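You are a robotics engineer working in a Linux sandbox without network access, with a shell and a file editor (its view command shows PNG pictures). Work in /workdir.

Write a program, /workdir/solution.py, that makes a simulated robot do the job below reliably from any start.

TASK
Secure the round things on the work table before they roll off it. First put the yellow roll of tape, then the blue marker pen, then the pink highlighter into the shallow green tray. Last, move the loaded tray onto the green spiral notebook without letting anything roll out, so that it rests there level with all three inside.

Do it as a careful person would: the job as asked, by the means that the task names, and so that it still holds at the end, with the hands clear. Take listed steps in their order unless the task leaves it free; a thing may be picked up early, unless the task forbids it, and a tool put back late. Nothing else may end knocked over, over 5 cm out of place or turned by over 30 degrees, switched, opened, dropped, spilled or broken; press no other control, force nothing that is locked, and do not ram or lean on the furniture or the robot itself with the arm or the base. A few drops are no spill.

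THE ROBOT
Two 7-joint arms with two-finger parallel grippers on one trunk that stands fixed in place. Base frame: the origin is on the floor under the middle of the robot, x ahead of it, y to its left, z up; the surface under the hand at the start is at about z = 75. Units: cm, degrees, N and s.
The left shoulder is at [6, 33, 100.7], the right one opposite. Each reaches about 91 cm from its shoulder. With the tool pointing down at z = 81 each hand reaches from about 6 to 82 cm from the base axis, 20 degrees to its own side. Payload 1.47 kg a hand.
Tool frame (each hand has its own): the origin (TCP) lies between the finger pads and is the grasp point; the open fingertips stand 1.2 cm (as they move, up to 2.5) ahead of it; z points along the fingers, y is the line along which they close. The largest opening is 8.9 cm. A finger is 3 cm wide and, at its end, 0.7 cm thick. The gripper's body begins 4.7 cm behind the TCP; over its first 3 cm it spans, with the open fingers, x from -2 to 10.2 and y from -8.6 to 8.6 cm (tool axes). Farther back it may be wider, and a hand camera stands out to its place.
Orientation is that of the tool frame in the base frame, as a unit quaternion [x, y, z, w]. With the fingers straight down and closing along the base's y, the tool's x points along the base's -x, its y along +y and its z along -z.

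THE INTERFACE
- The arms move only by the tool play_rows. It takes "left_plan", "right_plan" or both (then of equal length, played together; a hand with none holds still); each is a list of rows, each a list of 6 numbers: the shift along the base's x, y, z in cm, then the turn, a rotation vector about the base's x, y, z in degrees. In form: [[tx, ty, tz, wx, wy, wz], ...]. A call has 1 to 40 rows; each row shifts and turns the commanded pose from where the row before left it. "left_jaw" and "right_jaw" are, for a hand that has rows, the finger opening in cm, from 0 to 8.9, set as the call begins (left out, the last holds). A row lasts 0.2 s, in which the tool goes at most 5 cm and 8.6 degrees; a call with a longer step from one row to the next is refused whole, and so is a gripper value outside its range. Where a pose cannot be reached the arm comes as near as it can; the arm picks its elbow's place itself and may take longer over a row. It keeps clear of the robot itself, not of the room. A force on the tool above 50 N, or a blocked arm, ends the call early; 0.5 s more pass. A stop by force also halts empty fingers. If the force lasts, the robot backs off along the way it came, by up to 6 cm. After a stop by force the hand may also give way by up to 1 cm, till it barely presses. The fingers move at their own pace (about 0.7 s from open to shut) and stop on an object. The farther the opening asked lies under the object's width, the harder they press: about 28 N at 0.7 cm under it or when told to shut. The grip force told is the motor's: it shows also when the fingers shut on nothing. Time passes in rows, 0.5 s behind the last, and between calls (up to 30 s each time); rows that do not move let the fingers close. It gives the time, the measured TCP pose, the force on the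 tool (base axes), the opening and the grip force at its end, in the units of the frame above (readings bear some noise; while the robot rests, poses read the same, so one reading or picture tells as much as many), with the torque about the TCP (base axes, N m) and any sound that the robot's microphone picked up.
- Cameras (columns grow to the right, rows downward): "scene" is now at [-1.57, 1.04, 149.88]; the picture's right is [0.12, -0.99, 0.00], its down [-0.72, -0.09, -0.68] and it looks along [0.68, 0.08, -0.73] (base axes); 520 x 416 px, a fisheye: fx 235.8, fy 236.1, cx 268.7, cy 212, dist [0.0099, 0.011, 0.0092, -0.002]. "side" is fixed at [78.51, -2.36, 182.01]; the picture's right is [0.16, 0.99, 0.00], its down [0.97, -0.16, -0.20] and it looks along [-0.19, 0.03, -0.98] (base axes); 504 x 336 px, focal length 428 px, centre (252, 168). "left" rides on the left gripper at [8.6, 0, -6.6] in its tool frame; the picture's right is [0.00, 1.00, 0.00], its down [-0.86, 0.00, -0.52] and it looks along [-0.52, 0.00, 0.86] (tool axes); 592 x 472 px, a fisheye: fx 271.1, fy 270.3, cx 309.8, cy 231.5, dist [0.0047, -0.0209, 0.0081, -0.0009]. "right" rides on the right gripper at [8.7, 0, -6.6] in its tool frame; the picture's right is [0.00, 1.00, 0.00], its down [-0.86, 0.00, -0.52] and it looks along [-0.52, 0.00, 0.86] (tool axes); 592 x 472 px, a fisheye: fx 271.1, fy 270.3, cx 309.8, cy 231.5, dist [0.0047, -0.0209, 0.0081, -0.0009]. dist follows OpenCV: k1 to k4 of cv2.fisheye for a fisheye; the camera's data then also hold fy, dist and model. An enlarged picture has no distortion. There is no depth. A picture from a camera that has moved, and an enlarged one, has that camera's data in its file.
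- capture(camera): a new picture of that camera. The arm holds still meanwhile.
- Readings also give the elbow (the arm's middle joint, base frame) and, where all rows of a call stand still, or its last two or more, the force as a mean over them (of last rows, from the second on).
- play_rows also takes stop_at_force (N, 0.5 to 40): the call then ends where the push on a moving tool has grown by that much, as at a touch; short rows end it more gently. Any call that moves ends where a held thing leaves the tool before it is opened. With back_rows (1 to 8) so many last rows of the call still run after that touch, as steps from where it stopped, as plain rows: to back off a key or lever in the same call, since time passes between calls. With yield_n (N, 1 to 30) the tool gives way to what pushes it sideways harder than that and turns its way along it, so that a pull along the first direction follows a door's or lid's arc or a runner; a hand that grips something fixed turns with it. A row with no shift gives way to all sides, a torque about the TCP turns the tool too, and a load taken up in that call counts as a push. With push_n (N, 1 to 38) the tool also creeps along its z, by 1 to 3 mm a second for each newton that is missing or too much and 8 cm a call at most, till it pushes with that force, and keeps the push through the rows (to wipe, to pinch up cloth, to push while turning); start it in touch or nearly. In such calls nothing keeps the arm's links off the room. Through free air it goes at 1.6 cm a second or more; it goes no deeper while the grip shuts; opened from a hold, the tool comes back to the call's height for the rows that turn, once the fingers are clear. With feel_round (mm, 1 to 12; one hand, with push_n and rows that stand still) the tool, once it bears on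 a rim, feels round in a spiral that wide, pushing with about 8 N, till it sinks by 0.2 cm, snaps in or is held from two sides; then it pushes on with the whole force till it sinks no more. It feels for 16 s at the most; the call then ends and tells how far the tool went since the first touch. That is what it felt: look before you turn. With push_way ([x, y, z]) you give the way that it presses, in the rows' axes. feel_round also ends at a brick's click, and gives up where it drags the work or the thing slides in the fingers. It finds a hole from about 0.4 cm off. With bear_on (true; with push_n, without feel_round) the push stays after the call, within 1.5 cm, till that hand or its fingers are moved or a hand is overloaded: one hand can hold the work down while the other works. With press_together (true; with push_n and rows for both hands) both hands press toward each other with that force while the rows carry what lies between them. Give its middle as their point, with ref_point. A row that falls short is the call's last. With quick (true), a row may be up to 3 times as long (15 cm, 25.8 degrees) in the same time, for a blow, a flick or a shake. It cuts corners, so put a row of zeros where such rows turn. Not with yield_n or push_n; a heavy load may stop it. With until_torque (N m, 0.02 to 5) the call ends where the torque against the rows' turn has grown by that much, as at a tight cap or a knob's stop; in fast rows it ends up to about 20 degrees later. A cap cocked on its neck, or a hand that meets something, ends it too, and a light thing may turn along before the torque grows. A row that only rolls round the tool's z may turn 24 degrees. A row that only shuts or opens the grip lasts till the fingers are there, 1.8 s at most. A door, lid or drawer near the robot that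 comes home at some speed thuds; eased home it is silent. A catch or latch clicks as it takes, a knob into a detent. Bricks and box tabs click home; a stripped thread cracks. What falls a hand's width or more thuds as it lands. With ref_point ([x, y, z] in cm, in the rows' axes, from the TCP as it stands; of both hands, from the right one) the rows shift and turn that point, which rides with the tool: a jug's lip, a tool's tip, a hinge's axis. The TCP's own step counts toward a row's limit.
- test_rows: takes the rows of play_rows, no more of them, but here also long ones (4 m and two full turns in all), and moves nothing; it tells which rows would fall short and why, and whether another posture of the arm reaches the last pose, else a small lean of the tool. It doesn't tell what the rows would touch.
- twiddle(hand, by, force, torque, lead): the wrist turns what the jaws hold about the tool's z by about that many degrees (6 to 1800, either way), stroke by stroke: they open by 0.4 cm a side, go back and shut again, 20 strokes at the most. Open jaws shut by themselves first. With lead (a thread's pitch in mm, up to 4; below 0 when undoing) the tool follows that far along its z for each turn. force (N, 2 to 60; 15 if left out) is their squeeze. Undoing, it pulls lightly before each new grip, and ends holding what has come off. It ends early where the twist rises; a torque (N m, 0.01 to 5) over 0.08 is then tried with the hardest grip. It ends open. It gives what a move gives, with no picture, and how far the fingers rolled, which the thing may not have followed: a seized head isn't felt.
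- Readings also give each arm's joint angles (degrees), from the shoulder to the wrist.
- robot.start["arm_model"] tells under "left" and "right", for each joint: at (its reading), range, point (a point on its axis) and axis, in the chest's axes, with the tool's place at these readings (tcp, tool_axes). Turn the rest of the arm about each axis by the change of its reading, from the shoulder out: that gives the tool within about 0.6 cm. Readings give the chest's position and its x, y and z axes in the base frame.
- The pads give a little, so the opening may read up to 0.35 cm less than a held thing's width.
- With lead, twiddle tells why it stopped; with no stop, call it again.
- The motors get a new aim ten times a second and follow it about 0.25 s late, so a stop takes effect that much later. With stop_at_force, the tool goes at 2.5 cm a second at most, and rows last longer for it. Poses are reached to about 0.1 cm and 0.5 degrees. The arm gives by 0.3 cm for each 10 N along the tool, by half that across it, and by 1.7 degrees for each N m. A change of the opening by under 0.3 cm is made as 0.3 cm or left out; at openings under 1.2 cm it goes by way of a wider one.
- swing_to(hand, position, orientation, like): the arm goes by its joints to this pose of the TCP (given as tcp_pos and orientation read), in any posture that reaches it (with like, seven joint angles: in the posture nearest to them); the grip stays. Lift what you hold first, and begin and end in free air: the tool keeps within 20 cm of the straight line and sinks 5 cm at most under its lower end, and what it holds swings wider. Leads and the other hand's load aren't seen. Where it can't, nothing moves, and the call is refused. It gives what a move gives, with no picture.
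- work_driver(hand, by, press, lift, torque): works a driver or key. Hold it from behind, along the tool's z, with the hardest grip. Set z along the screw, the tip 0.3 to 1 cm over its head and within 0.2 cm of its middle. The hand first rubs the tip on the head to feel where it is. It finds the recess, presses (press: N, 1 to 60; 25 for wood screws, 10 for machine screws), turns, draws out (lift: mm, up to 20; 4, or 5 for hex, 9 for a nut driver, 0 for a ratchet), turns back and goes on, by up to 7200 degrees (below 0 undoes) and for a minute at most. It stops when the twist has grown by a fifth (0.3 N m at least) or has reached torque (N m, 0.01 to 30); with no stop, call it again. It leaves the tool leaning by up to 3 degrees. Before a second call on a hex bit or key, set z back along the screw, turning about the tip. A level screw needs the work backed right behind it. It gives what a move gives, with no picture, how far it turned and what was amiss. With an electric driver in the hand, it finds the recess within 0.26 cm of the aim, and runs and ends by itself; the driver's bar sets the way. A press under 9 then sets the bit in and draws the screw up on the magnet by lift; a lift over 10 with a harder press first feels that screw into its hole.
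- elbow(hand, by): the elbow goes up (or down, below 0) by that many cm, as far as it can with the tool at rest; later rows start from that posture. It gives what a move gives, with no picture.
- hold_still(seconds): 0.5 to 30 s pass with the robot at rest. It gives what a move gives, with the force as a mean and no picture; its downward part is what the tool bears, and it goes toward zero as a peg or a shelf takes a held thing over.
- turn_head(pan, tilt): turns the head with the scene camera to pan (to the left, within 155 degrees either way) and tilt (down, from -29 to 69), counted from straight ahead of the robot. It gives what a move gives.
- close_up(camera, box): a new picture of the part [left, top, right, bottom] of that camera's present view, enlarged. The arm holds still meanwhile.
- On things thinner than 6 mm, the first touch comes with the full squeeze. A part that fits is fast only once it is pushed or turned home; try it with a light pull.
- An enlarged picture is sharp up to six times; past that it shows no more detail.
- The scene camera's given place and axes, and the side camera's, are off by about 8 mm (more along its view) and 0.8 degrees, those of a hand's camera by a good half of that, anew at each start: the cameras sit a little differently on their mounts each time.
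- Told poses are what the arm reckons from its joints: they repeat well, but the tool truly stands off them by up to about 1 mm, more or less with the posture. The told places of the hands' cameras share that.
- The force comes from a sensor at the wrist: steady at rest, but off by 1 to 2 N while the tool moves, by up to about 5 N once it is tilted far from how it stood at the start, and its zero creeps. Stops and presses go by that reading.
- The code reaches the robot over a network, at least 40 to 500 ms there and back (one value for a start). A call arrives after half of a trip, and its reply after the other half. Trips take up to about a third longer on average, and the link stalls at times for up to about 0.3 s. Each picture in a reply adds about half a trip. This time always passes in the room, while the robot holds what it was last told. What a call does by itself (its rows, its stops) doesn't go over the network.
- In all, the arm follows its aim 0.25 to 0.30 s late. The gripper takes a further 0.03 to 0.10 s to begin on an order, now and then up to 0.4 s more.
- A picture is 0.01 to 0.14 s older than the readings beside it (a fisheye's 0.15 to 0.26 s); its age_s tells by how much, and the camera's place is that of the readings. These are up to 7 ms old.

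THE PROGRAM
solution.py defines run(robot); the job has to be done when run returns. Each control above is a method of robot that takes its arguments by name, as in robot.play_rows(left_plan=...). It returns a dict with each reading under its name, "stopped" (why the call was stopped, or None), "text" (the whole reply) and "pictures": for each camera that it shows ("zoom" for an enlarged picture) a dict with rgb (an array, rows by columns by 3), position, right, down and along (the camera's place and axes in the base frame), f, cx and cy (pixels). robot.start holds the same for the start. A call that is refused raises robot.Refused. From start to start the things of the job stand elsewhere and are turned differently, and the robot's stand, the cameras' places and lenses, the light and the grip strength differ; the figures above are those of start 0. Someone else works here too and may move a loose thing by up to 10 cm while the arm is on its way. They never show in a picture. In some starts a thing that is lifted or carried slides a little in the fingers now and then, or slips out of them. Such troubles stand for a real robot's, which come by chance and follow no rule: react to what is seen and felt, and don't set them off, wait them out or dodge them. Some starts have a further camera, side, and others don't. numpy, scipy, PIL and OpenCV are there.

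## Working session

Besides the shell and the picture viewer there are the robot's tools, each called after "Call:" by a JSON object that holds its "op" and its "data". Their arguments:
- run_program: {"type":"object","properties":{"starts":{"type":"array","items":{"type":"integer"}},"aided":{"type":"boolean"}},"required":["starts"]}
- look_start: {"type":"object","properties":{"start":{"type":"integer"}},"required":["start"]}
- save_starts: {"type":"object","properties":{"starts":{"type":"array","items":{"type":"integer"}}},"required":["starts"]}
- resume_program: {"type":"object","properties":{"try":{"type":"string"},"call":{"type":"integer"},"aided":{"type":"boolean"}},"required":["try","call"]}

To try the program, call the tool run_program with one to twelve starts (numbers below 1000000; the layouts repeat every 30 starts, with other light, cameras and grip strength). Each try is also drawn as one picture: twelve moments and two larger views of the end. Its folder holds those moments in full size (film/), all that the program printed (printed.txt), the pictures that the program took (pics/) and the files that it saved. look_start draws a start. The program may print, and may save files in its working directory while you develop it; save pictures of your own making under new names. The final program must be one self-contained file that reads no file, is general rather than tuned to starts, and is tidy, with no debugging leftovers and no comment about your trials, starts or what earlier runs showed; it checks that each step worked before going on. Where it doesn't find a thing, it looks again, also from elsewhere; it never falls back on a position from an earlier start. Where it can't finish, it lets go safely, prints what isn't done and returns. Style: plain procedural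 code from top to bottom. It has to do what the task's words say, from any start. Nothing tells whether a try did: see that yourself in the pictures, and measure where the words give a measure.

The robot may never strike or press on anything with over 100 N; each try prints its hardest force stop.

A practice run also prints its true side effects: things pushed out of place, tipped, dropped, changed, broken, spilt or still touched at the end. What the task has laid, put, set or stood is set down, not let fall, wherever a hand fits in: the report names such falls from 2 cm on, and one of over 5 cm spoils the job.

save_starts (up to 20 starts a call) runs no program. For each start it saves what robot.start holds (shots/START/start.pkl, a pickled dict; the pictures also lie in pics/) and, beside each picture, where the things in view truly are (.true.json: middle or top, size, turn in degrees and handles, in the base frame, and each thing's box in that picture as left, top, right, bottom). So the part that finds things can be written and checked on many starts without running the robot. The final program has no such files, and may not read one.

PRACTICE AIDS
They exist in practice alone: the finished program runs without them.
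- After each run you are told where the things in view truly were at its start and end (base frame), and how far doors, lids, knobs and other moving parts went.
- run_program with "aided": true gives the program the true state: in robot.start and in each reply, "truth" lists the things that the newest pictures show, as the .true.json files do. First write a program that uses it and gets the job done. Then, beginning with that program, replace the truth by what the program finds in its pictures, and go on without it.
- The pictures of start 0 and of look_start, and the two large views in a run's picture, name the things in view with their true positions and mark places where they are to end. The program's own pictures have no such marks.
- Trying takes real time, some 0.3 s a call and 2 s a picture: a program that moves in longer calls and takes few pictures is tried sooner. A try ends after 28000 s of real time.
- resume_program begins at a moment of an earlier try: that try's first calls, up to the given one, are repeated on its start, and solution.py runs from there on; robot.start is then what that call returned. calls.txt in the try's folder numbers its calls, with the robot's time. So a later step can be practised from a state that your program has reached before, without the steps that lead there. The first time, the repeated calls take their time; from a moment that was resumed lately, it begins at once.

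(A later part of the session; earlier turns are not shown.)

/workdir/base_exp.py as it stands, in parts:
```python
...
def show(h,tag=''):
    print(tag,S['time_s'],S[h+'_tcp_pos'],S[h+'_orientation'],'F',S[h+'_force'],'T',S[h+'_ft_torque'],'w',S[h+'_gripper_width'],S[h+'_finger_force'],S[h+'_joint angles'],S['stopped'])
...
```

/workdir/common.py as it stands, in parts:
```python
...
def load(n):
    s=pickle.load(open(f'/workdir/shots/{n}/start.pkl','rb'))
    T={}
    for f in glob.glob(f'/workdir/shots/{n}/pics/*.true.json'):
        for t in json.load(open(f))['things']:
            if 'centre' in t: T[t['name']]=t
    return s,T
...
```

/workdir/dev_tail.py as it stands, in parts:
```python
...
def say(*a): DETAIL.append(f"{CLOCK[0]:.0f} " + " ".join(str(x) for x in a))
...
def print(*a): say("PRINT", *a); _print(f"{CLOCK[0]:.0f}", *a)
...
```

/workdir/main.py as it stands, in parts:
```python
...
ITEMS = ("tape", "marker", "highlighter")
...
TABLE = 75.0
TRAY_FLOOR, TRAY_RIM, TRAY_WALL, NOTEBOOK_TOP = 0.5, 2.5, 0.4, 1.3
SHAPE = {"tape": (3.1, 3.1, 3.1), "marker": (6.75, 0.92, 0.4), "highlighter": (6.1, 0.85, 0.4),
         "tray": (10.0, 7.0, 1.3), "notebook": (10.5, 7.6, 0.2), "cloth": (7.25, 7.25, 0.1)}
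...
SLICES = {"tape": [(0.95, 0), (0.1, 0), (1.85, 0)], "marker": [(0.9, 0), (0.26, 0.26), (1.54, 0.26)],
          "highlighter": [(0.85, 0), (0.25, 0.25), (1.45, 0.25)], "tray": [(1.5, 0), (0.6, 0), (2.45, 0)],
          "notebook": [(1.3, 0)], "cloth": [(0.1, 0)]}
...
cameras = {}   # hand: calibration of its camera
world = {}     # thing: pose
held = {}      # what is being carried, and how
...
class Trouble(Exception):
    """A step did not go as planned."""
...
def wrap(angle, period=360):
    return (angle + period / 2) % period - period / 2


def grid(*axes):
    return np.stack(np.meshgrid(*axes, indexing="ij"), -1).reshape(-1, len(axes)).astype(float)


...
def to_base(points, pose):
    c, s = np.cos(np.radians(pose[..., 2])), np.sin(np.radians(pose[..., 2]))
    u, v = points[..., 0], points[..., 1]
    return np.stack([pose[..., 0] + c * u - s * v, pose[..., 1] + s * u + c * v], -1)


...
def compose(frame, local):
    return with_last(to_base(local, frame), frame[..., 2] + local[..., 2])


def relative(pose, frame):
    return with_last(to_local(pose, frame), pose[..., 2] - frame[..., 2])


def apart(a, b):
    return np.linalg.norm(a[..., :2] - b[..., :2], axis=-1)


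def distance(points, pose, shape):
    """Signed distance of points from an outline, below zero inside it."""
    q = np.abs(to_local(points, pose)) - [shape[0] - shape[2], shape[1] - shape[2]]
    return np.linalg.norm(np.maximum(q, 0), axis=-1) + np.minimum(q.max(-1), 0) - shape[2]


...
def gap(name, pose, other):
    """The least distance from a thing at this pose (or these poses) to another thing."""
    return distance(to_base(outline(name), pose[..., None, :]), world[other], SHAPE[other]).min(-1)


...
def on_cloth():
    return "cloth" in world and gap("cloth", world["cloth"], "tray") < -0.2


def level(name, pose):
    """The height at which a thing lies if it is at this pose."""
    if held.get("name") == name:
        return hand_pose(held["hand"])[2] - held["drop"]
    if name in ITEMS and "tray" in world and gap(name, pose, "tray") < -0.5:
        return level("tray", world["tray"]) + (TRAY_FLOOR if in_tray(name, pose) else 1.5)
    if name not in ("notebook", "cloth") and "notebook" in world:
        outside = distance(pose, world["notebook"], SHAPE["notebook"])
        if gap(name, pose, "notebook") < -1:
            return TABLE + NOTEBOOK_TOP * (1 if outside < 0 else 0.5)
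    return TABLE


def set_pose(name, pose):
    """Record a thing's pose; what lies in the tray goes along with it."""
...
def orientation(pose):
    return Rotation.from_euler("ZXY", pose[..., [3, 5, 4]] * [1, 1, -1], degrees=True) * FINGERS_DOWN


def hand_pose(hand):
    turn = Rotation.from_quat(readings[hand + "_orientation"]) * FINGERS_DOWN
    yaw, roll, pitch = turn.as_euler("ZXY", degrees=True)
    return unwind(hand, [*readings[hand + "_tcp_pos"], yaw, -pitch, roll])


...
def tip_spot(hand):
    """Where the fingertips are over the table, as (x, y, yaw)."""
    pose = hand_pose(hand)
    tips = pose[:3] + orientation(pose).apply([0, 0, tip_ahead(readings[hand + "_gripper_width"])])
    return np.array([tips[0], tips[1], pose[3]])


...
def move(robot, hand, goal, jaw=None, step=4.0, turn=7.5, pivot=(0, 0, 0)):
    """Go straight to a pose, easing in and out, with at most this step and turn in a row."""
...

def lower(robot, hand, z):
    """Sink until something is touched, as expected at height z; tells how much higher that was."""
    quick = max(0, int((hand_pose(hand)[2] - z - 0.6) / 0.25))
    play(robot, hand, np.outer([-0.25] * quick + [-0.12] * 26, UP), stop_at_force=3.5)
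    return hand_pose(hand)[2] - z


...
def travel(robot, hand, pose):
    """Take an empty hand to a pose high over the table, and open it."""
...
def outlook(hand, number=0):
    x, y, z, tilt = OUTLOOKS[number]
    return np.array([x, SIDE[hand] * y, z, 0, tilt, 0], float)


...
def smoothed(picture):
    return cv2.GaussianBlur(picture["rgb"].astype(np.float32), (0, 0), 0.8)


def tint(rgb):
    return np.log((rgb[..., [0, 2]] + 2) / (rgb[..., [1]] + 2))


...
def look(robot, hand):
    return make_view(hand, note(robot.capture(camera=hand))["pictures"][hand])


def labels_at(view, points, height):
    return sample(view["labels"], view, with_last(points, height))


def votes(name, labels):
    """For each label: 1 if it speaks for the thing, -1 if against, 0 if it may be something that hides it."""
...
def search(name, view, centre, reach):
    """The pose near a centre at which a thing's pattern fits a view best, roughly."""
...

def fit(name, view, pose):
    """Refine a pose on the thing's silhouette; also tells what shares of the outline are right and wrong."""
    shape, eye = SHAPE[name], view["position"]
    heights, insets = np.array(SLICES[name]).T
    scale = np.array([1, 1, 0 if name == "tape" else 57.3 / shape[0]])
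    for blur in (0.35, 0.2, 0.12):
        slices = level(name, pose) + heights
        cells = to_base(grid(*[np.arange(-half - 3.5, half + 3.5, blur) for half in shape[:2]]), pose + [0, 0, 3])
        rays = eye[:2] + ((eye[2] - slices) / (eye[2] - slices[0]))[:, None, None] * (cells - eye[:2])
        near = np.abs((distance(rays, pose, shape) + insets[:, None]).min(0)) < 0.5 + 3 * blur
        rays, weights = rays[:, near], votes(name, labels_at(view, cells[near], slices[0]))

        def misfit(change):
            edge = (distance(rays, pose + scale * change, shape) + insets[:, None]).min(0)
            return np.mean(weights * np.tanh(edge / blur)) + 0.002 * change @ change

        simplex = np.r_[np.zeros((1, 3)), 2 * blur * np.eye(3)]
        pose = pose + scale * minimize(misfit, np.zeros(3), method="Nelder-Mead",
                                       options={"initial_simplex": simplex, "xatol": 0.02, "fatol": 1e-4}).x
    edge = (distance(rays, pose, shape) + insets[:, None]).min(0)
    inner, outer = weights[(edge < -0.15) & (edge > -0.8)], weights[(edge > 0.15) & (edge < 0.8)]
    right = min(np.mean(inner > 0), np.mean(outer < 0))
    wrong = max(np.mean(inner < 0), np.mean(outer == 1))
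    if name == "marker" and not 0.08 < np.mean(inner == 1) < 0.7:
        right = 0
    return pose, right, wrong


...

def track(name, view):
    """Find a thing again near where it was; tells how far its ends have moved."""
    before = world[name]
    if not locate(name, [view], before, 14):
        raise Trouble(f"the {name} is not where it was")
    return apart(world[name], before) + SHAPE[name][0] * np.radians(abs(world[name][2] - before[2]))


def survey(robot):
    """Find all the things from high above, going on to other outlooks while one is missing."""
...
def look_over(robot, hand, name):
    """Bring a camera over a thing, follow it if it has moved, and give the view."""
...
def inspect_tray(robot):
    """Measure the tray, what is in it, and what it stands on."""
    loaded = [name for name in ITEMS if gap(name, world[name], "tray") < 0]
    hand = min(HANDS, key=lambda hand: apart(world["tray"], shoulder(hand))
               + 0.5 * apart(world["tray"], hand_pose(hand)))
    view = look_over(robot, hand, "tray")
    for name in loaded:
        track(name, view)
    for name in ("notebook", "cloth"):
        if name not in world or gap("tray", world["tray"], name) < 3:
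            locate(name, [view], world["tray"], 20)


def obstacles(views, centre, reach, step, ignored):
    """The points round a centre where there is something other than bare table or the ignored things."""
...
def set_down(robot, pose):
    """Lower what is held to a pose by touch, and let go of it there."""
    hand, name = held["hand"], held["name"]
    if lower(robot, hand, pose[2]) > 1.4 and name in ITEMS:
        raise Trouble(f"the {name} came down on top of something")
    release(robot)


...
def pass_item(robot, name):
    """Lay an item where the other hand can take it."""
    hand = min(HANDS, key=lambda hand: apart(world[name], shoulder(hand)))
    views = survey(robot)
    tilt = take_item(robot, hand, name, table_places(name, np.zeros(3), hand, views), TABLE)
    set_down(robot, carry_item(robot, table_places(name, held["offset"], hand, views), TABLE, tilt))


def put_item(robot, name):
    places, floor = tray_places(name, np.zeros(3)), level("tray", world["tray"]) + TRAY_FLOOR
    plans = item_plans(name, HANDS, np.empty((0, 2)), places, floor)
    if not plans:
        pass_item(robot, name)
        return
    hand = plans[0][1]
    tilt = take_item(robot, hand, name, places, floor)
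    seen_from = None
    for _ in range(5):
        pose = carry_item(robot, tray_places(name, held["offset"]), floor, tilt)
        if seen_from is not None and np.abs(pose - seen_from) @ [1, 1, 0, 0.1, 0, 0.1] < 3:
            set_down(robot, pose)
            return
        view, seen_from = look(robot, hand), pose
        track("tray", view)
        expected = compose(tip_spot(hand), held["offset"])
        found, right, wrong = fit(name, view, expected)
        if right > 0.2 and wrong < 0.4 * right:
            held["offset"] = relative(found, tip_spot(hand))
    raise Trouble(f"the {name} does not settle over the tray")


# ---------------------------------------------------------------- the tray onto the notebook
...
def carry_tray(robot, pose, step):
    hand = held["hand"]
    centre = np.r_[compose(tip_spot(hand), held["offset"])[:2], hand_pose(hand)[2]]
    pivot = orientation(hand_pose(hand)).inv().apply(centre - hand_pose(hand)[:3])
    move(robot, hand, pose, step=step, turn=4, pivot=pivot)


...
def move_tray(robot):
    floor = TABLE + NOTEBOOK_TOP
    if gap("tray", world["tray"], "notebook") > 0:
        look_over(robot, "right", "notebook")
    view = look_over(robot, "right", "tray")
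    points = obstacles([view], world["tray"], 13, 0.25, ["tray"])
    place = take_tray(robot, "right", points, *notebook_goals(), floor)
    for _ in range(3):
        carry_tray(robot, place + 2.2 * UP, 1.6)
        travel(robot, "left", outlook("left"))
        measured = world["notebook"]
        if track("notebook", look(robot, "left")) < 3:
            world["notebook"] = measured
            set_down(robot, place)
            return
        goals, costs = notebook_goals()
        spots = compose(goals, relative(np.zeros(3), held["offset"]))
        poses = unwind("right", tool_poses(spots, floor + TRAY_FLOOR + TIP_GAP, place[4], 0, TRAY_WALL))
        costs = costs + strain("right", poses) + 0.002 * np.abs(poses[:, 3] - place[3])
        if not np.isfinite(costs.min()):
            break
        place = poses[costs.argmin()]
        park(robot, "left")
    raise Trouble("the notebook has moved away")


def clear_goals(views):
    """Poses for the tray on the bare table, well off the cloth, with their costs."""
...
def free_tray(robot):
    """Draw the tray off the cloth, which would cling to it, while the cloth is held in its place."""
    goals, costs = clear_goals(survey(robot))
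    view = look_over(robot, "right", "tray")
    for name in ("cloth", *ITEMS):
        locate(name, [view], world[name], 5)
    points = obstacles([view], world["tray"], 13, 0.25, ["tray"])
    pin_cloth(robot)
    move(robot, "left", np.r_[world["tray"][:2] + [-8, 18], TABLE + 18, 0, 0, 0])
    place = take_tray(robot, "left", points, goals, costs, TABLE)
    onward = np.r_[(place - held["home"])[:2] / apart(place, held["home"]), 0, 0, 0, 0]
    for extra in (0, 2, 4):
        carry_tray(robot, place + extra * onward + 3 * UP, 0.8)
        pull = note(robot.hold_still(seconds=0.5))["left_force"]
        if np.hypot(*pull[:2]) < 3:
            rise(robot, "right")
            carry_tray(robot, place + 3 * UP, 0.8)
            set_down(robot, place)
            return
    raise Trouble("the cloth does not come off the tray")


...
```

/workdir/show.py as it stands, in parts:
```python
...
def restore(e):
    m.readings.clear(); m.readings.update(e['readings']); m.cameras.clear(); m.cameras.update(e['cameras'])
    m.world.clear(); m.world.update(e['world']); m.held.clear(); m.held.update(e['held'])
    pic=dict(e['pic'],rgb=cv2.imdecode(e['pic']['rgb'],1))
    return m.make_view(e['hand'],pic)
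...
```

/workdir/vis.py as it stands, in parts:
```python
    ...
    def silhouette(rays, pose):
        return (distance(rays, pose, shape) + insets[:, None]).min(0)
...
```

View /workdir/v/show_a.png

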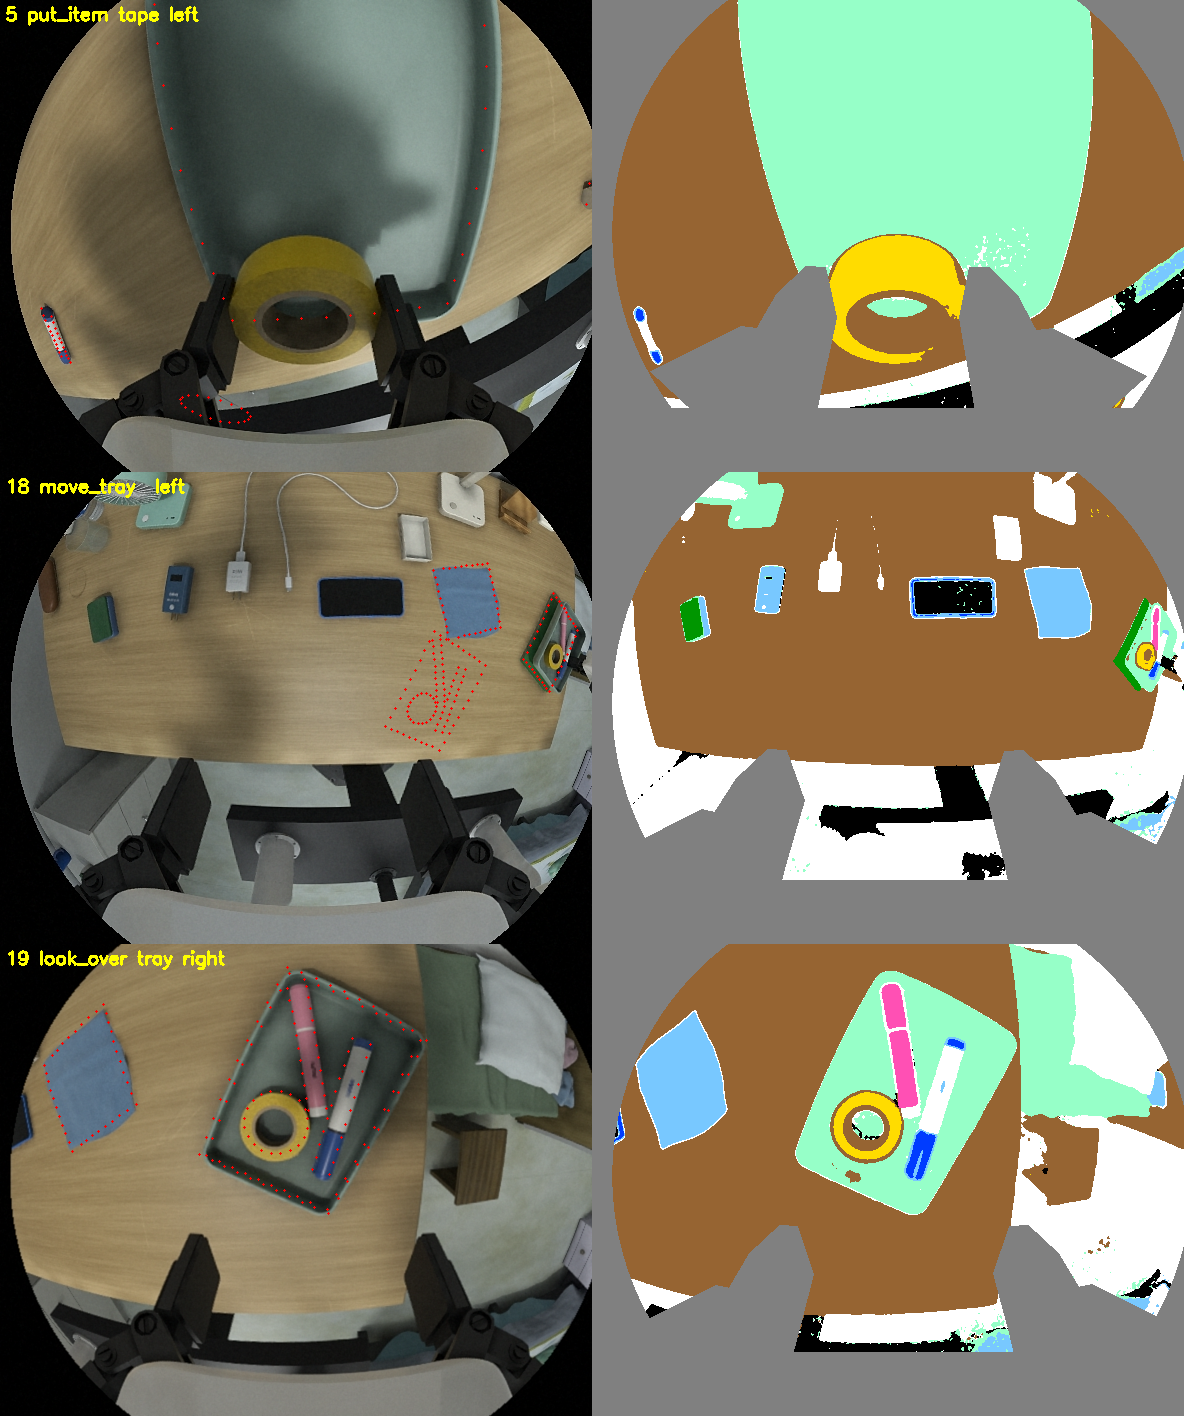

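View /workdir/v/show.png

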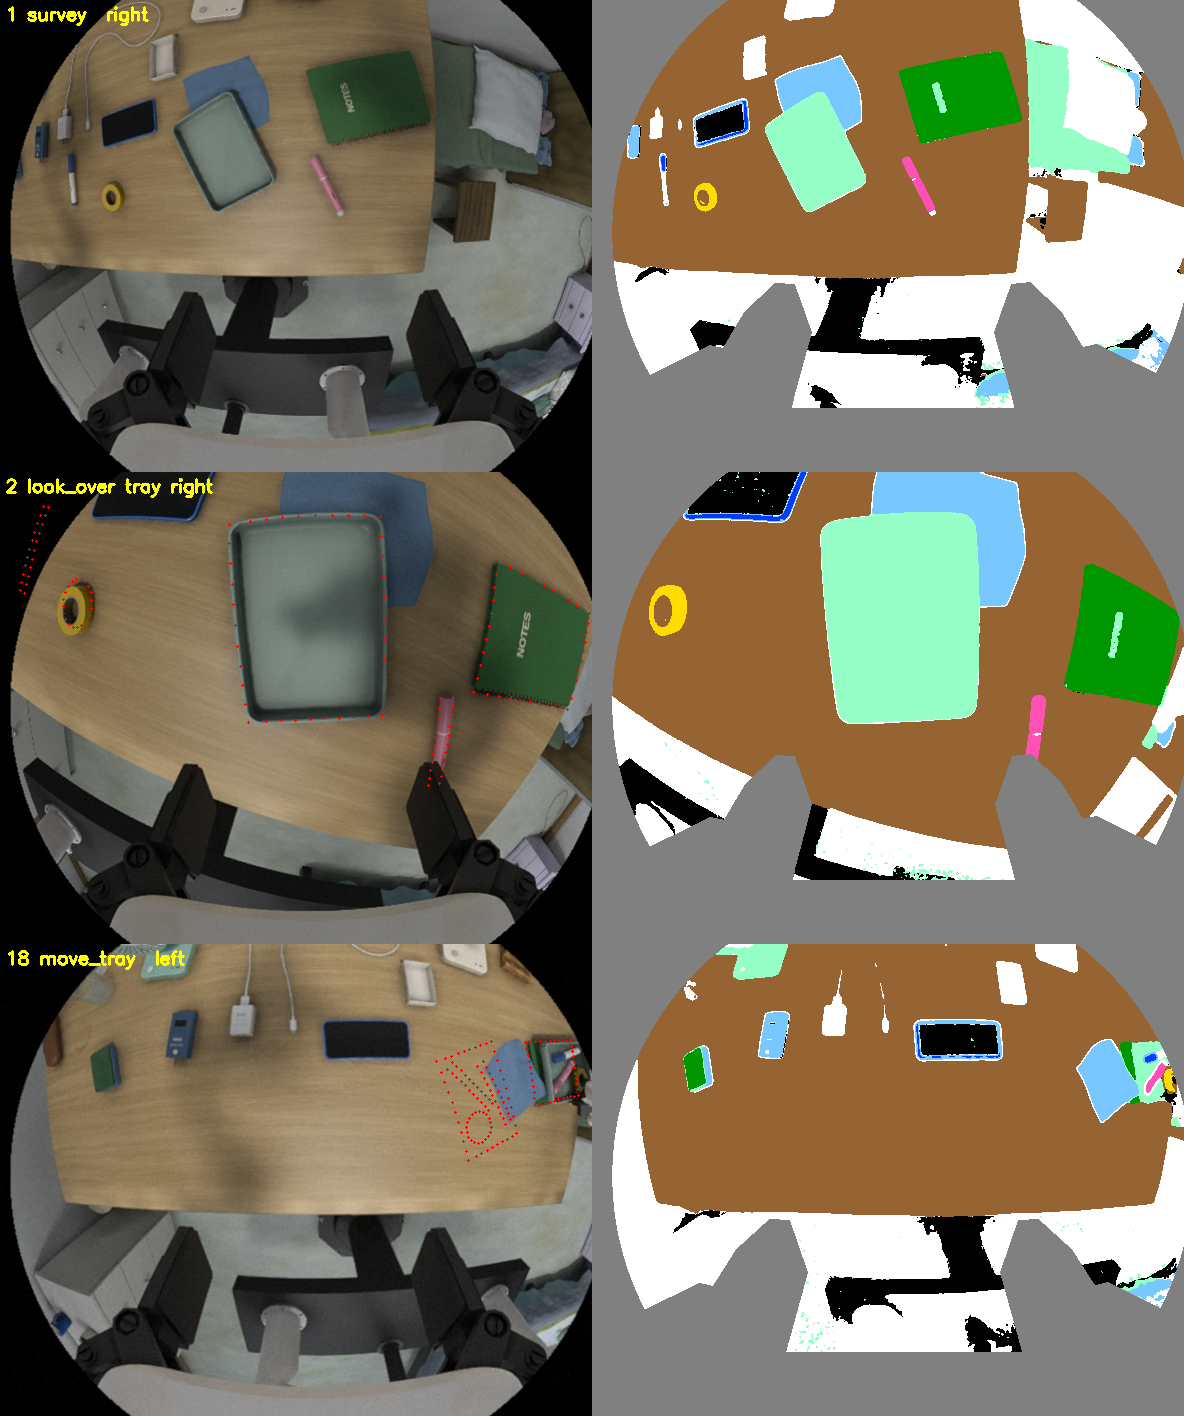

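```bash
cd /workdir && cat > dbg1.py <<'EOF'
import numpy as np, main as m, show
np.set_printoptions(precision=2, suppress=True, linewidth=200)
L=show.log('013_start3')
for i in (5,19):
    v=show.restore(L[i]); print(i, m.world['tray'], m.level('tray',m.world['tray']), m.held.keys())
    g=m.search('tray',v,m.world['tray'],14); print(' search',g, m.fit('tray',v,g)); print(' prior',m.fit('tray',v,m.world['tray']))
L=show.log('013_start0')
for i in (0,1,2,6):
    v=show.restore(L[i]); tray=np.array([66,-8.2,25.]); m.world['tray']=tray
    g=m.search('cloth',v,tray,25); print(i,' search',g, m.fit('cloth',v,g), m.fit('cloth',v,np.array([76.7,-8.8,14])))
EOF
python3 dbg1.py; python3 - <<'EOF'
import json,glob
for n in (0,12,14,3):
  for f in glob.glob(f'/workdir/shots/{n}/pics/*.true.json'):
    for t in json.load(open(f))['things']:
        if 'cloth' in t['name']: print(n,f[-20:],t)
EOF
```

```text
5 [ 52.75  -0.   155.67] 75.0 dict_keys(['drop', 'hand', 'name', 'home', 'least_width', 'offset'])
 search [ 49.55   1.2  157.5 ] (array([ 53.64,  -0.51, 155.37]), np.float64(0.5577557755775577), np.float64(0.02538787023977433))
 prior (array([ 54.06,  -0.71, 155.34]), np.float64(0.5059235325794292), np.float64(0.03709155136885487))
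19 [ 65.69 -37.42 149.91] 75.0 dict_keys([])
 search [ 65.69 -37.42 150.  ] (array([ 65.79, -37.54, 149.27]), np.float64(0.6089108910891089), np.float64(0.30847772277227725))
 prior (array([ 65.75, -37.52, 149.31]), np.float64(0.612626417407294), np.float64(0.3040147103892124))
0  search [76.8 -9.4 15. ] (array([77.38, -9.5 , 13.31]), np.float64(0.32761139517896276), np.float64(0.1464572680788897)) (array([77.39, -9.49, 13.16]), np.float64(0.33162330524001465), np.float64(0.14803957493587394))
1  search [76.4 -8.6 15. ] (array([76.46, -8.51, 14.52]), np.float64(0.39745454545454545), np.float64(0.12436363636363636)) (array([76.46, -8.5 , 14.58]), np.float64(0.3982494529540481), np.float64(0.12472647702407003))
2  search [75.6 -9.  22.5] (array([76.03, -8.92, 20.38]), np.float64(0.3573508005822416), np.float64(0.053857350800582245)) (array([76.02, -8.94, 20.57]), np.float64(0.3606737458806298), np.float64(0.05346027096301721))
6  search [76. -9. 15.] (array([76.72, -8.81, 15.61]), np.float64(0.2796208530805687), np.float64(0.12650382792562886)) (array([76.71, -8.81, 15.53]), np.float64(0.2766654532216964), np.float64(0.1292318893338187))
3 s/000_side.true.json {'name': 'screen cloth', 'centre': [71.7, -8.8, 75.1], 'corners': [[66.5, -17.4, 75.1], [80.4, -13.5, 75.1], [77.2, 0.7, 75.1], [63.2, -3.3, 75.1]], 'top_z': 75.4, 'own_corners': [[77.2, 0.7, 75.1], [63.2, -3.3, 75.1], [66.5, -17.4, 75.1], [80.4, -13.5, 75.1]], 'lies_open': 1.0, 'box': [136, 189, 196, 250]}
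3 /000_scene.true.json {'name': 'screen cloth', 'centre': [71.7, -8.8, 75.1], 'corners': [[66.5, -17.4, 75.1], [80.4, -13.5, 75.1], [77.2, 0.7, 75.1], [63.2, -3.3, 75.1]], 'top_z': 75.4, 'own_corners': [[77.2, 0.7, 75.1], [63.2, -3.3, 75.1], [66.5, -17.4, 75.1], [80.4, -13.5, 75.1]], 'lies_open': 1.0, 'box': [258, 95, 303, 122]}
3 /000_right.true.json {'name': 'screen cloth', 'centre': [71.7, -8.8, 75.1], 'corners': [[66.5, -17.4, 75.1], [80.4, -13.5, 75.1], [77.2, 0.7, 75.1], [63.2, -3.3, 75.1]], 'top_z': 75.4, 'own_corners': [[77.2, 0.7, 75.1], [63.2, -3.3, 75.1], [66.5, -17.4, 75.1], [80.4, -13.5, 75.1]], 'lies_open': 1.0, 'box': [380, 192, 478, 291]}
3 s/000_left.true.json {'name': 'screen cloth', 'centre': [71.7, -8.8, 75.1], 'corners': [[66.5, -17.4, 75.1], [80.4, -13.5, 75.1], [77.2, 0.7, 75.1], [63.2, -3.3, 75.1]], 'top_z': 75.4, 'own_corners': [[77.2, 0.7, 75.1], [63.2, -3.3, 75.1], [66.5, -17.4, 75.1], [80.4, -13.5, 75.1]], 'lies_open': 1.0, 'box': [139, 261, 227, 318]}
```

```bash
cd /workdir && python3 - <<'EOF'
s=open('main.py').read()
def rep(a,b):
    global s
    assert s.count(a)==1,(s.count(a),a)
    s=s.replace(a,b)
rep('''        outside = distance(pose, world["notebook"], SHAPE["notebook"])
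        if gap(name, pose, "notebook") < -1:
            return TABLE + NOTEBOOK_TOP * (1 if outside < 0 else 0.5)
''','''        if distance(pose, world["notebook"], SHAPE["notebook"]) < 0:
            return TABLE + NOTEBOOK_TOP
        if gap(name, pose, "notebook") < -1:
            return TABLE + NOTEBOOK_TOP / 2
''')
a=s.index('def fit(name, view, pose):'); b=s.index('def track(name, view):')
s=s[:a]+'''def outside(name, rays, pose):
    """How far each sight line passes outside a thing's silhouette."""
    return (distance(rays, pose, SHAPE[name]) + np.array(SLICES[name])[:, 1:]).min(0)


def sight_lines(name, view, pose, step, band):
    """The sight lines near a thing's silhouette, as the points where they cut its slices, and their votes."""
    eye, slices = view["position"], level(name, pose) + np.array(SLICES[name])[:, 0]
    cells = grid(*[np.arange(-half - 3.5, half + 3.5, step) for half in SHAPE[name][:2]])
    cells = to_base(cells, pose + [0, 0, 3])
    rays = eye[:2] + ((eye[2] - slices) / (eye[2] - slices[0]))[:, None, None] * (cells - eye[:2])
    near = np.abs(outside(name, rays, pose)) < band
    return rays[:, near], votes(name, labels_at(view, cells[near], slices[0]))


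def fit(name, view, pose):
    """Refine a pose on the thing's silhouette."""
    scale = np.array([1, 1, 0 if name == "tape" else 57.3 / SHAPE[name][0]])
    for blur in (0.35, 0.2, 0.12):
        rays, weights = sight_lines(name, view, pose, blur, 0.5 + 3 * blur)

        def misfit(change):
            edge = outside(name, rays, pose + scale * change)
            return np.mean(weights * np.tanh(edge / blur)) + 0.004 * change @ change

        simplex = np.r_[np.zeros((1, 3)), 2 * blur * np.eye(3)]
        pose = pose + scale * minimize(misfit, np.zeros(3), method="Nelder-Mead",
                                       options={"initial_simplex": simplex, "xatol": 0.02, "fatol": 1e-4}).x
    return pose


def support(name, view, pose, slack=0.15):
    """The shares of a thing's outline that a view confirms and that it contradicts."""
    rays, weights = sight_lines(name, view, pose, 0.15, slack + 0.65)
    edge = outside(name, rays, pose)
    inner, outer = weights[edge < -slack], weights[edge > slack]
    right = min(np.mean(inner > 0), np.mean(outer < 0))
    if name == "marker" and not 0.08 < np.mean(inner == 1) < 0.7:
        right = 0
    return right, max(np.mean(inner < 0), np.mean(outer == 1))


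def locate(name, views, centre, reach):
    """Look for a thing where it was and round a centre, and record its pose; tells whether it was found."""
    finds = []
    for view in views:
        guesses = [(search(name, view, centre, reach), 0.0)] + ([(world[name], 0.15)] if name in world else [])
        for guess, trust in guesses:
            pose = fit(name, view, guess)
            right, wrong = support(name, view, pose, 0.6 if name == "cloth" else 0.15)
            covered = name in ("cloth", "notebook") and "tray" in world and apart(pose, world["tray"]) < 16
            if right - wrong > (0.12 if covered else 0.35 - trust) and wrong < 0.4 * right:
                finds.append((right - wrong + trust - 0.005 * apart(pose, view["position"]), pose))
    if finds:
        pose = max(finds, key=lambda find: find[0])[1]
        if name in world:
            pose[2] = world[name][2] + (0 if name == "tape" else wrap(pose[2] - world[name][2], 180))
        set_pose(name, pose)
    return bool(finds)


'''+s[b:]
rep('''        view, seen_from = look(robot, hand), pose
        track("tray", view)
        expected = compose(tip_spot(hand), held["offset"])
        found, right, wrong = fit(name, view, expected)
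        if right > 0.2 and wrong < 0.4 * right:
            held["offset"] = relative(found, tip_spot(hand))
''','''        view, seen_from = look(robot, hand), pose
        right, wrong = support("tray", view, world["tray"], 0.7)
        if wrong > 0.1 + 0.2 * right:
            raise Trouble("the tray has moved")
        found = fit(name, view, compose(tip_spot(hand), held["offset"]))
        right, wrong = support(name, view, found)
        if right > 0.2 and wrong < 0.4 * right:
            held["offset"] = relative(found, tip_spot(hand))
''')
rep('''    if lower(robot, hand, pose[2]) > 1.4 and name in ITEMS:
        raise Trouble(f"the {name} came down on top of something")
''','''    early = lower(robot, hand, pose[2])
    if early > 1.4 and name in ITEMS:
        raise Trouble(f"the {name} came down on top of something")
    if early < -1:
        raise Trouble(f"the {name} found nothing to rest on")
''')
rep('''        travel(robot, "left", outlook("left"))
        measured = world["notebook"]
        if track("notebook", look(robot, "left")) < 3:
''','''        travel(robot, "left", np.array([56, world["notebook"][1] + 50, 112, 0, 20, -30]))
        measured = world["notebook"]
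        locate("notebook", [look(robot, "left")], measured, 14)
        if apart(world["notebook"], measured) < 2.5:
''')
rep('''    if held.get("name") == name:
        return hand_pose(held["hand"])[2] - held["drop"]
''','''    if held.get("name") == name:
        return hand_pose(held["hand"])[2] - held["drop"]
''')
rep('''    hand = held["hand"]
    centre = np.r_[compose(tip_spot(hand), held["offset"])[:2], hand_pose(hand)[2]]
    pivot = orientation(hand_pose(hand)).inv().apply(centre - hand_pose(hand)[:3])
    move(robot, hand, pose, step=step, turn=4, pivot=pivot)
''','''    """Carry the tray with its middle on a straight line."""
    hand = held["hand"]
    centre = np.r_[compose(tip_spot(hand), held["offset"])[:2], hand_pose(hand)[2]]
    pivot = orientation(hand_pose(hand)).inv().apply(centre - hand_pose(hand)[:3])
    move(robot, hand, pose, step=step, turn=4, pivot=pivot)
    set_pose("tray", compose(tip_spot(hand), held["offset"]))
''')
open('main.py','w').write(s)
t=open('dev_tail.py').read()
t=t.replace('def lower(robot, hand, z):','''_support = support
def support(name, view, pose, slack=0.15):
    r = _support(name, view, pose, slack)
    if sys._getframe(1).f_code.co_name != "locate": say("  support", name, pose, np.array(r))
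    return r
def lower(robot, hand, z):''')
open('dev_tail.py','w').write(t)
EOF
cat > dbg2.py <<'EOF'
import numpy as np, main as m, show, cv2
np.set_printoptions(precision=2, suppress=True, linewidth=200)
L=show.log('013_start3')
for i in (5,9,13):
    v=show.restore(L[i]); print(i,[np.array(m.support('tray',v,m.world['tray']+d,0.7)) for d in ([0,0,0],[0.5,0.3,1],[0,1.5,0],[0,3,0],[5,0,0])])
v=show.restore(L[19]); print(m.locate('tray',[v],m.world['tray'],14), m.world['tray'], m.locate('notebook',[v],m.world['tray'],20))
t=m.tint(m.smoothed(v))-m.cameras['right']['white']; print('bed',np.median(t[30:150,430:470].reshape(-1,2),0), 'tray',np.median(t[130:150,380:400].reshape(-1,2),0))
L=show.log('013_start0')
for i in (0,1,2,6):
    v=show.restore(L[i]); tray=np.array([66,-8.2,25.]); m.world['tray']=tray
    print(i,m.locate('cloth',[v],tray,25), m.world.get('cloth'), m.support('cloth',v,m.world['cloth'],0.6))
v=show.restore(L[1]);t=m.tint(m.smoothed(v))-m.cameras['right']['white']
print('bed',np.median(t[60:160,440:470].reshape(-1,2),0),'nb',np.median(t[80:120,370:400].reshape(-1,2),0),'tray',np.median(t[130:170,210:240].reshape(-1,2),0))
EOF
python3 dbg2.py
```

```text
5 [array([0.48, 0.1 ]), array([0.5 , 0.08]), array([0.24, 0.34]), array([0.22, 0.38]), array([0.21, 0.23])]
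9 [array([0.67, 0.03]), array([0.67, 0.04]), array([0.32, 0.38]), array([0.17, 0.43]), array([0.14, 0.37])]
13 [array([0.61, 0.  ]), array([0.66, 0.01]), array([0.32, 0.34]), array([0.21, 0.38]), array([0.14, 0.58])]
True [ 65.71 -37.45 149.26] False
bed [-0.15 -0.16] tray [-0.14 -0.06]
0 True [77.39 -9.48 13.31] (np.float64(0.5556762629005975), np.float64(0.028788701792504073))
1 True [76.46 -8.49 14.49] (np.float64(0.6360673546985334), np.float64(0.017925040738728953))
2 True [76.03 -8.93 20.39] (np.float64(0.42857142857142855), np.float64(0.002745367192862045))
6 True [76.72 -8.81 15.58] (np.float64(0.41988049972840846), np.float64(0.03259098316132537))
bed [-0.15 -0.15] nb [-0.51 -0.47] tray [-0.12 -0.05]
```

```bash
cd /workdir && python3 - <<'EOF'
s=open('main.py').read()
def rep(a,b):
    global s
    assert s.count(a)==1,(s.count(a),a)
    s=s.replace(a,b)
rep('''    for name in ("notebook", "cloth"):
        if name not in world or gap("tray", world["tray"], name) < 3:
            locate(name, [view], world["tray"], 20)
''','''    if gap("tray", world["tray"], "notebook") < 3:
        locate("notebook", [view], world["tray"], 20)
    if "cloth" not in world:
        locate("cloth", [view], world["tray"], 20)
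''')
rep('''    goals, costs = clear_goals(survey(robot))
    view = look_over(robot, "right", "tray")
    for name in ("cloth", *ITEMS):
        locate(name, [view], world[name], 5)
    points = obstacles([view], world["tray"], 13, 0.25, ["tray"])
''','''    views = survey(robot)
    view = look_over(robot, "right", "tray")
    if not on_cloth():
        return
    for name in ITEMS:
        track(name, view)
    goals, costs = clear_goals(views)
    points = obstacles([view], world["tray"], 13, 0.25, ["tray"])
''')
open('main.py','w').write(s)
EOF
cat main.py dev_tail.py > solution.py
```

```text
(no output)
```

Call:
{"op": "run_program", "data": {"starts": [0,5,9,24], "aided": true}}

```text
start 0: the program ran to its end; ended at 309 s after 178 calls; force stops 0; side effects: none; picture: runs/014_start0/film.png
truly, at the start (base frame, cm): insulating tape middle [58.9, 20.7, 75.9], turned -136.0 degrees; small tray top [66.0, -8.2, 75.5], turned -155.0 degrees; marker pen middle [64.7, 36.1, 75.9], turned -4.0 degrees; highlighter middle [58.9, -28.0, 75.8], turned 27.0 degrees; small tray middle [66.0, -8.2, 76.3], turned -155.0 degrees; notebook middle [76.3, -36.3, 75.6], turned 15.0 degrees; blue phone middle [75.0, 15.0, 75.4], turned 4.0 degrees
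truly, at the end (base frame, cm): insulating tape middle [76.0, -41.3, 77.6], turned -104.0 degrees; small tray top [76.8, -36.3, 76.7], turned -74.0 degrees; marker pen middle [82.1, -34.9, 77.5], turned 105.0 degrees; highlighter middle [78.0, -32.5, 77.5], turned 107.0 degrees; small tray middle [76.8, -36.3, 77.5], turned -74.0 degrees; notebook middle [76.3, -36.3, 75.6], turned 15.0 degrees; power bank middle [76.8, 50.3, 76.5], turned -100.0 degrees; white charger middle [78.0, 37.8, 76.3], turned -95.0 degrees
truly, parts that move: lamp head turns from -20 (shut) to 50 (open) degrees: -0.4 at the start, -0.4 to -0.4 on the way, -0.4 at the end; gadget drawer slides from 0 (shut) to 328 (open) mm: 0 at the start, 0 to 0 on the way, 0 at the end; lamp button slides from 0 (shut) to 2 (open) mm: -0 at the start, -0 to -0 on the way, -0 at the end; blue phone power key slides from 0 (shut) to 1 (open) mm: -0 at the start, -0 to -0 on the way, -0 at the end; power bank button slides from 0 (shut) to 1 (open) mm: -0 at the start, -0 to -0 on the way, -0 at the end; stationery drawer slides from 0 (shut) to 328 (open) mm: 0 at the start, 0 to 0 on the way, 0 at the end; fan rotor turns from 0 (shut) to 360 (open) degrees: 0 at the start, 0 to 0 on the way, 0 at the end
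232 Looking again: the tray slipped out of the fingers.
309 Done: the tray rests on the notebook with the tape, the marker and the highlighter in it.
{'far': (0.88, 'notebook', 29), 'near': (0.55, 'highlighter', 30)} {'left': array([-0.48, -0.09,  0.48]), 'right': array([0.03, 0.  , 0.24])}

start 5: the program ran to its end; ended at 671 s after 393 calls; force stops 0; side effects: none; picture: runs/014_start5/film.png
truly, at the start (base frame, cm): insulating tape middle [71.1, 21.1, 75.9], turned 77.0 degrees; small tray top [70.7, -11.5, 75.5], turned 162.0 degrees; marker pen middle [52.3, 5.3, 75.9], turned 146.0 degrees; highlighter middle [55.3, -30.7, 75.8], turned 9.0 degrees; small tray middle [70.7, -11.5, 76.3], turned 162.0 degrees; notebook middle [88.4, -37.5, 75.6], turned -151.0 degrees; sponge middle [79.0, 71.0, 76.6]; stationery drawer middle [63.8, 60.4, 62.3], slid to 0.0 (shut 0.0, open 32.8); power bank middle [81.8, 50.3, 76.5], turned -100.0 degrees
truly, at the end (base frame, cm): insulating tape middle [86.8, -32.3, 77.6], turned 16.0 degrees; small tray top [88.1, -37.8, 76.7], turned 119.0 degrees; marker pen middle [85.6, -39.6, 77.6], turned 130.0 degrees; highlighter middle [91.2, -39.6, 77.5], turned -31.0 degrees; small tray middle [88.1, -37.8, 77.5], turned 119.0 degrees; notebook middle [88.4, -37.5, 75.6], turned -151.0 degrees
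truly, parts that move: stationery drawer slides from 0 (shut) to 328 (open) mm: 0 at the start, 0 to 0 on the way, 0 at the end; gadget drawer slides from 0 (shut) to 328 (open) mm: 0 at the start, 0 to 0 on the way, 0 at the end; lamp head turns from -20 (shut) to 50 (open) degrees: -0.4 at the start, -0.4 to -0.4 on the way, -0.4 at the end; lamp button slides from 0 (shut) to 2 (open) mm: -0 at the start, -0 to -0 on the way, -0 at the end; power bank button slides from 0 (shut) to 1 (open) mm: -0 at the start, -0 to -0 on the way, -0 at the end; blue phone power key slides from 0 (shut) to 1 (open) mm: -0 at the start, -0 to -0 on the way, -0 at the end
143 Looking again: the highlighter slipped out of the fingers.
236 Looking again: the left hand cannot reach the tray.
300 Looking again: the left hand cannot reach the tray.
366 Looking again: the left hand cannot reach the tray.
432 Looking again: the left hand cannot reach the tray.
499 Looking again: the left hand cannot reach the tray.
671 Done: the tray rests on the notebook with the tape, the marker and the highlighter in it.
{'far': (0.7, 'notebook', 36), 'near': (0.52, 'notebook', 55)} {'left': array([0.21, 0.54, 0.06]), 'right': array([ 0.  ,  0.09, -0.6 ])}

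start 9: the program ran to its end; ended at 258 s after 138 calls; force stops 0; side effects: none; picture: runs/014_start9/film.png
truly, at the start (base frame, cm): insulating tape middle [67.2, 22.5, 75.9], turned -41.0 degrees; small tray top [70.2, -7.4, 75.5], turned 167.0 degrees; marker pen middle [68.4, 38.2, 75.9], turned -97.0 degrees; highlighter middle [50.9, 8.0, 75.8], turned -84.0 degrees; small tray middle [70.2, -7.4, 76.3], turned 167.0 degrees; notebook middle [64.2, -36.9, 75.6], turned -85.0 degrees; blue phone middle [80.0, 20.0, 75.4], turned 4.0 degrees; gadget drawer middle [63.7, -5.5, 62.3], slid to 0.0 (shut 0.0, open 32.8); table phone plug middle [82.5, 33.5, 75.3], turned -87.0 degrees; screen cloth middle [81.7, -3.8, 75.1], its own corners [[87.1, 5.7, 75.1], [73.2, 1.7, 75.2], [76.5, -12.4, 75.0], [90.4, -8.4, 75.1]], 100% lying open; white charger middle [83.0, 42.8, 76.3], turned -95.0 degrees
truly, at the end (base frame, cm): insulating tape middle [58.6, -35.8, 77.6], turned -22.0 degrees; small tray top [64.4, -37.2, 76.7], turned -175.0 degrees; marker pen middle [64.6, -40.5, 77.6], turned -165.0 degrees; highlighter middle [67.6, -34.6, 77.5], turned -144.0 degrees; small tray middle [64.4, -37.2, 77.5], turned -175.0 degrees; notebook middle [64.2, -36.9, 75.6], turned -85.0 degrees
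truly, parts that move: gadget drawer slides from 0 (shut) to 328 (open) mm: 0 at the start, 0 to 0 on the way, 0 at the end; power bank button slides from 0 (shut) to 1 (open) mm: -0 at the start, -0 to -0 on the way, -0 at the end; lamp head turns from -20 (shut) to 50 (open) degrees: -0.4 at the start, -0.4 to -0.4 on the way, -0.4 at the end; lamp button slides from 0 (shut) to 2 (open) mm: -0 at the start, -0 to -0 on the way, -0 at the end; blue phone power key slides from 0 (shut) to 1 (open) mm: -0 at the start, -0 to -0 on the way, -0 at the end; stationery drawer slides from 0 (shut) to 328 (open) mm: 0 at the start, 0 to 0 on the way, 0 at the end
258 Done: the tray rests on the notebook with the tape, the marker and the highlighter in it.
{'far': (0.82, 'tray', 16), 'near': (0.38, 'tape', 14)} {'left': array([-0.03,  0.06, -0.18]), 'right': array([-0.21, -0.39, -0.27])}

start 24: the program ran to its end; ended at 298 s after 161 calls; force stops 0; side effects: none; picture: runs/014_start24/film.png
truly, at the start (base frame, cm): insulating tape middle [61.3, 31.1, 75.9], turned 150.0 degrees; small tray top [66.2, -9.1, 75.5], turned -9.0 degrees; marker pen middle [43.4, 27.4, 75.9], turned 129.0 degrees; highlighter middle [45.0, 1.3, 75.8], turned -37.0 degrees; small tray middle [66.2, -9.1, 76.3], turned -9.0 degrees; notebook middle [77.1, -32.0, 75.6], turned 124.0 degrees; screen cloth middle [76.7, -8.8, 75.1], its own corners [[82.2, 0.6, 75.1], [68.5, -3.3, 75.0], [71.5, -17.4, 75.1], [85.4, -13.5, 75.1]], 100% lying open; gadget drawer middle [58.7, -10.5, 62.3], slid to 0.0 (shut 0.0, open 32.8); blue phone middle [75.0, 15.0, 75.4], turned 4.0 degrees; table phone plug middle [77.5, 28.5, 75.3], turned -87.0 degrees; white charger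 middle [78.0, 37.8, 76.3], turned -95.0 degrees; lamp head middle [95.5, -6.6, 100.7], turned to -0.4 degrees (shut -20.0, open 50.0); table wide usb plug middle [82.5, 37.4, 76.4], turned -95.0 degrees; power bank middle [76.8, 50.3, 76.5], turned -100.0 degrees
truly, at the end (base frame, cm): insulating tape middle [71.7, -33.6, 77.6], turned -175.0 degrees; small tray top [77.1, -31.9, 76.7], turned 34.0 degrees; marker pen middle [79.3, -34.6, 77.6], turned -140.0 degrees; highlighter middle [79.7, -29.6, 77.5], turned 53.0 degrees; small tray middle [77.1, -31.9, 77.5], turned 34.0 degrees; notebook middle [77.1, -32.0, 75.6], turned 124.0 degrees; power bank middle [76.8, 50.3, 76.5], turned -100.0 degrees; white charger middle [78.0, 37.8, 76.3], turned -95.0 degrees
truly, parts that move: gadget drawer slides from 0 (shut) to 328 (open) mm: 0 at the start, 0 to 0 on the way, 0 at the end; lamp head turns from -20 (shut) to 50 (open) degrees: -0.4 at the start, -0.4 to -0.4 on the way, -0.4 at the end; lamp button slides from 0 (shut) to 2 (open) mm: -0 at the start, -0 to -0 on the way, -0 at the end; stationery drawer slides from 0 (shut) to 328 (open) mm: 0 at the start, 0 to 0 on the way, 0 at the end; blue phone power key slides from 0 (shut) to 1 (open) mm: -0 at the start, -0 to -0 on the way, -0 at the end; power bank button slides from 0 (shut) to 1 (open) mm: -0 at the start, -0 to -0 on the way, -0 at the end
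72 Looking again: the marker has moved.
298 Done: the tray rests on the notebook with the tape, the marker and the highlighter in it.
{'far': (3.42, 'marker', 10), 'near': (5.32, 'marker', 8)} {'left': array([ 0.03,  0.42, -0.12]), 'right': array([0.03, 0.06, 0.33])}
```

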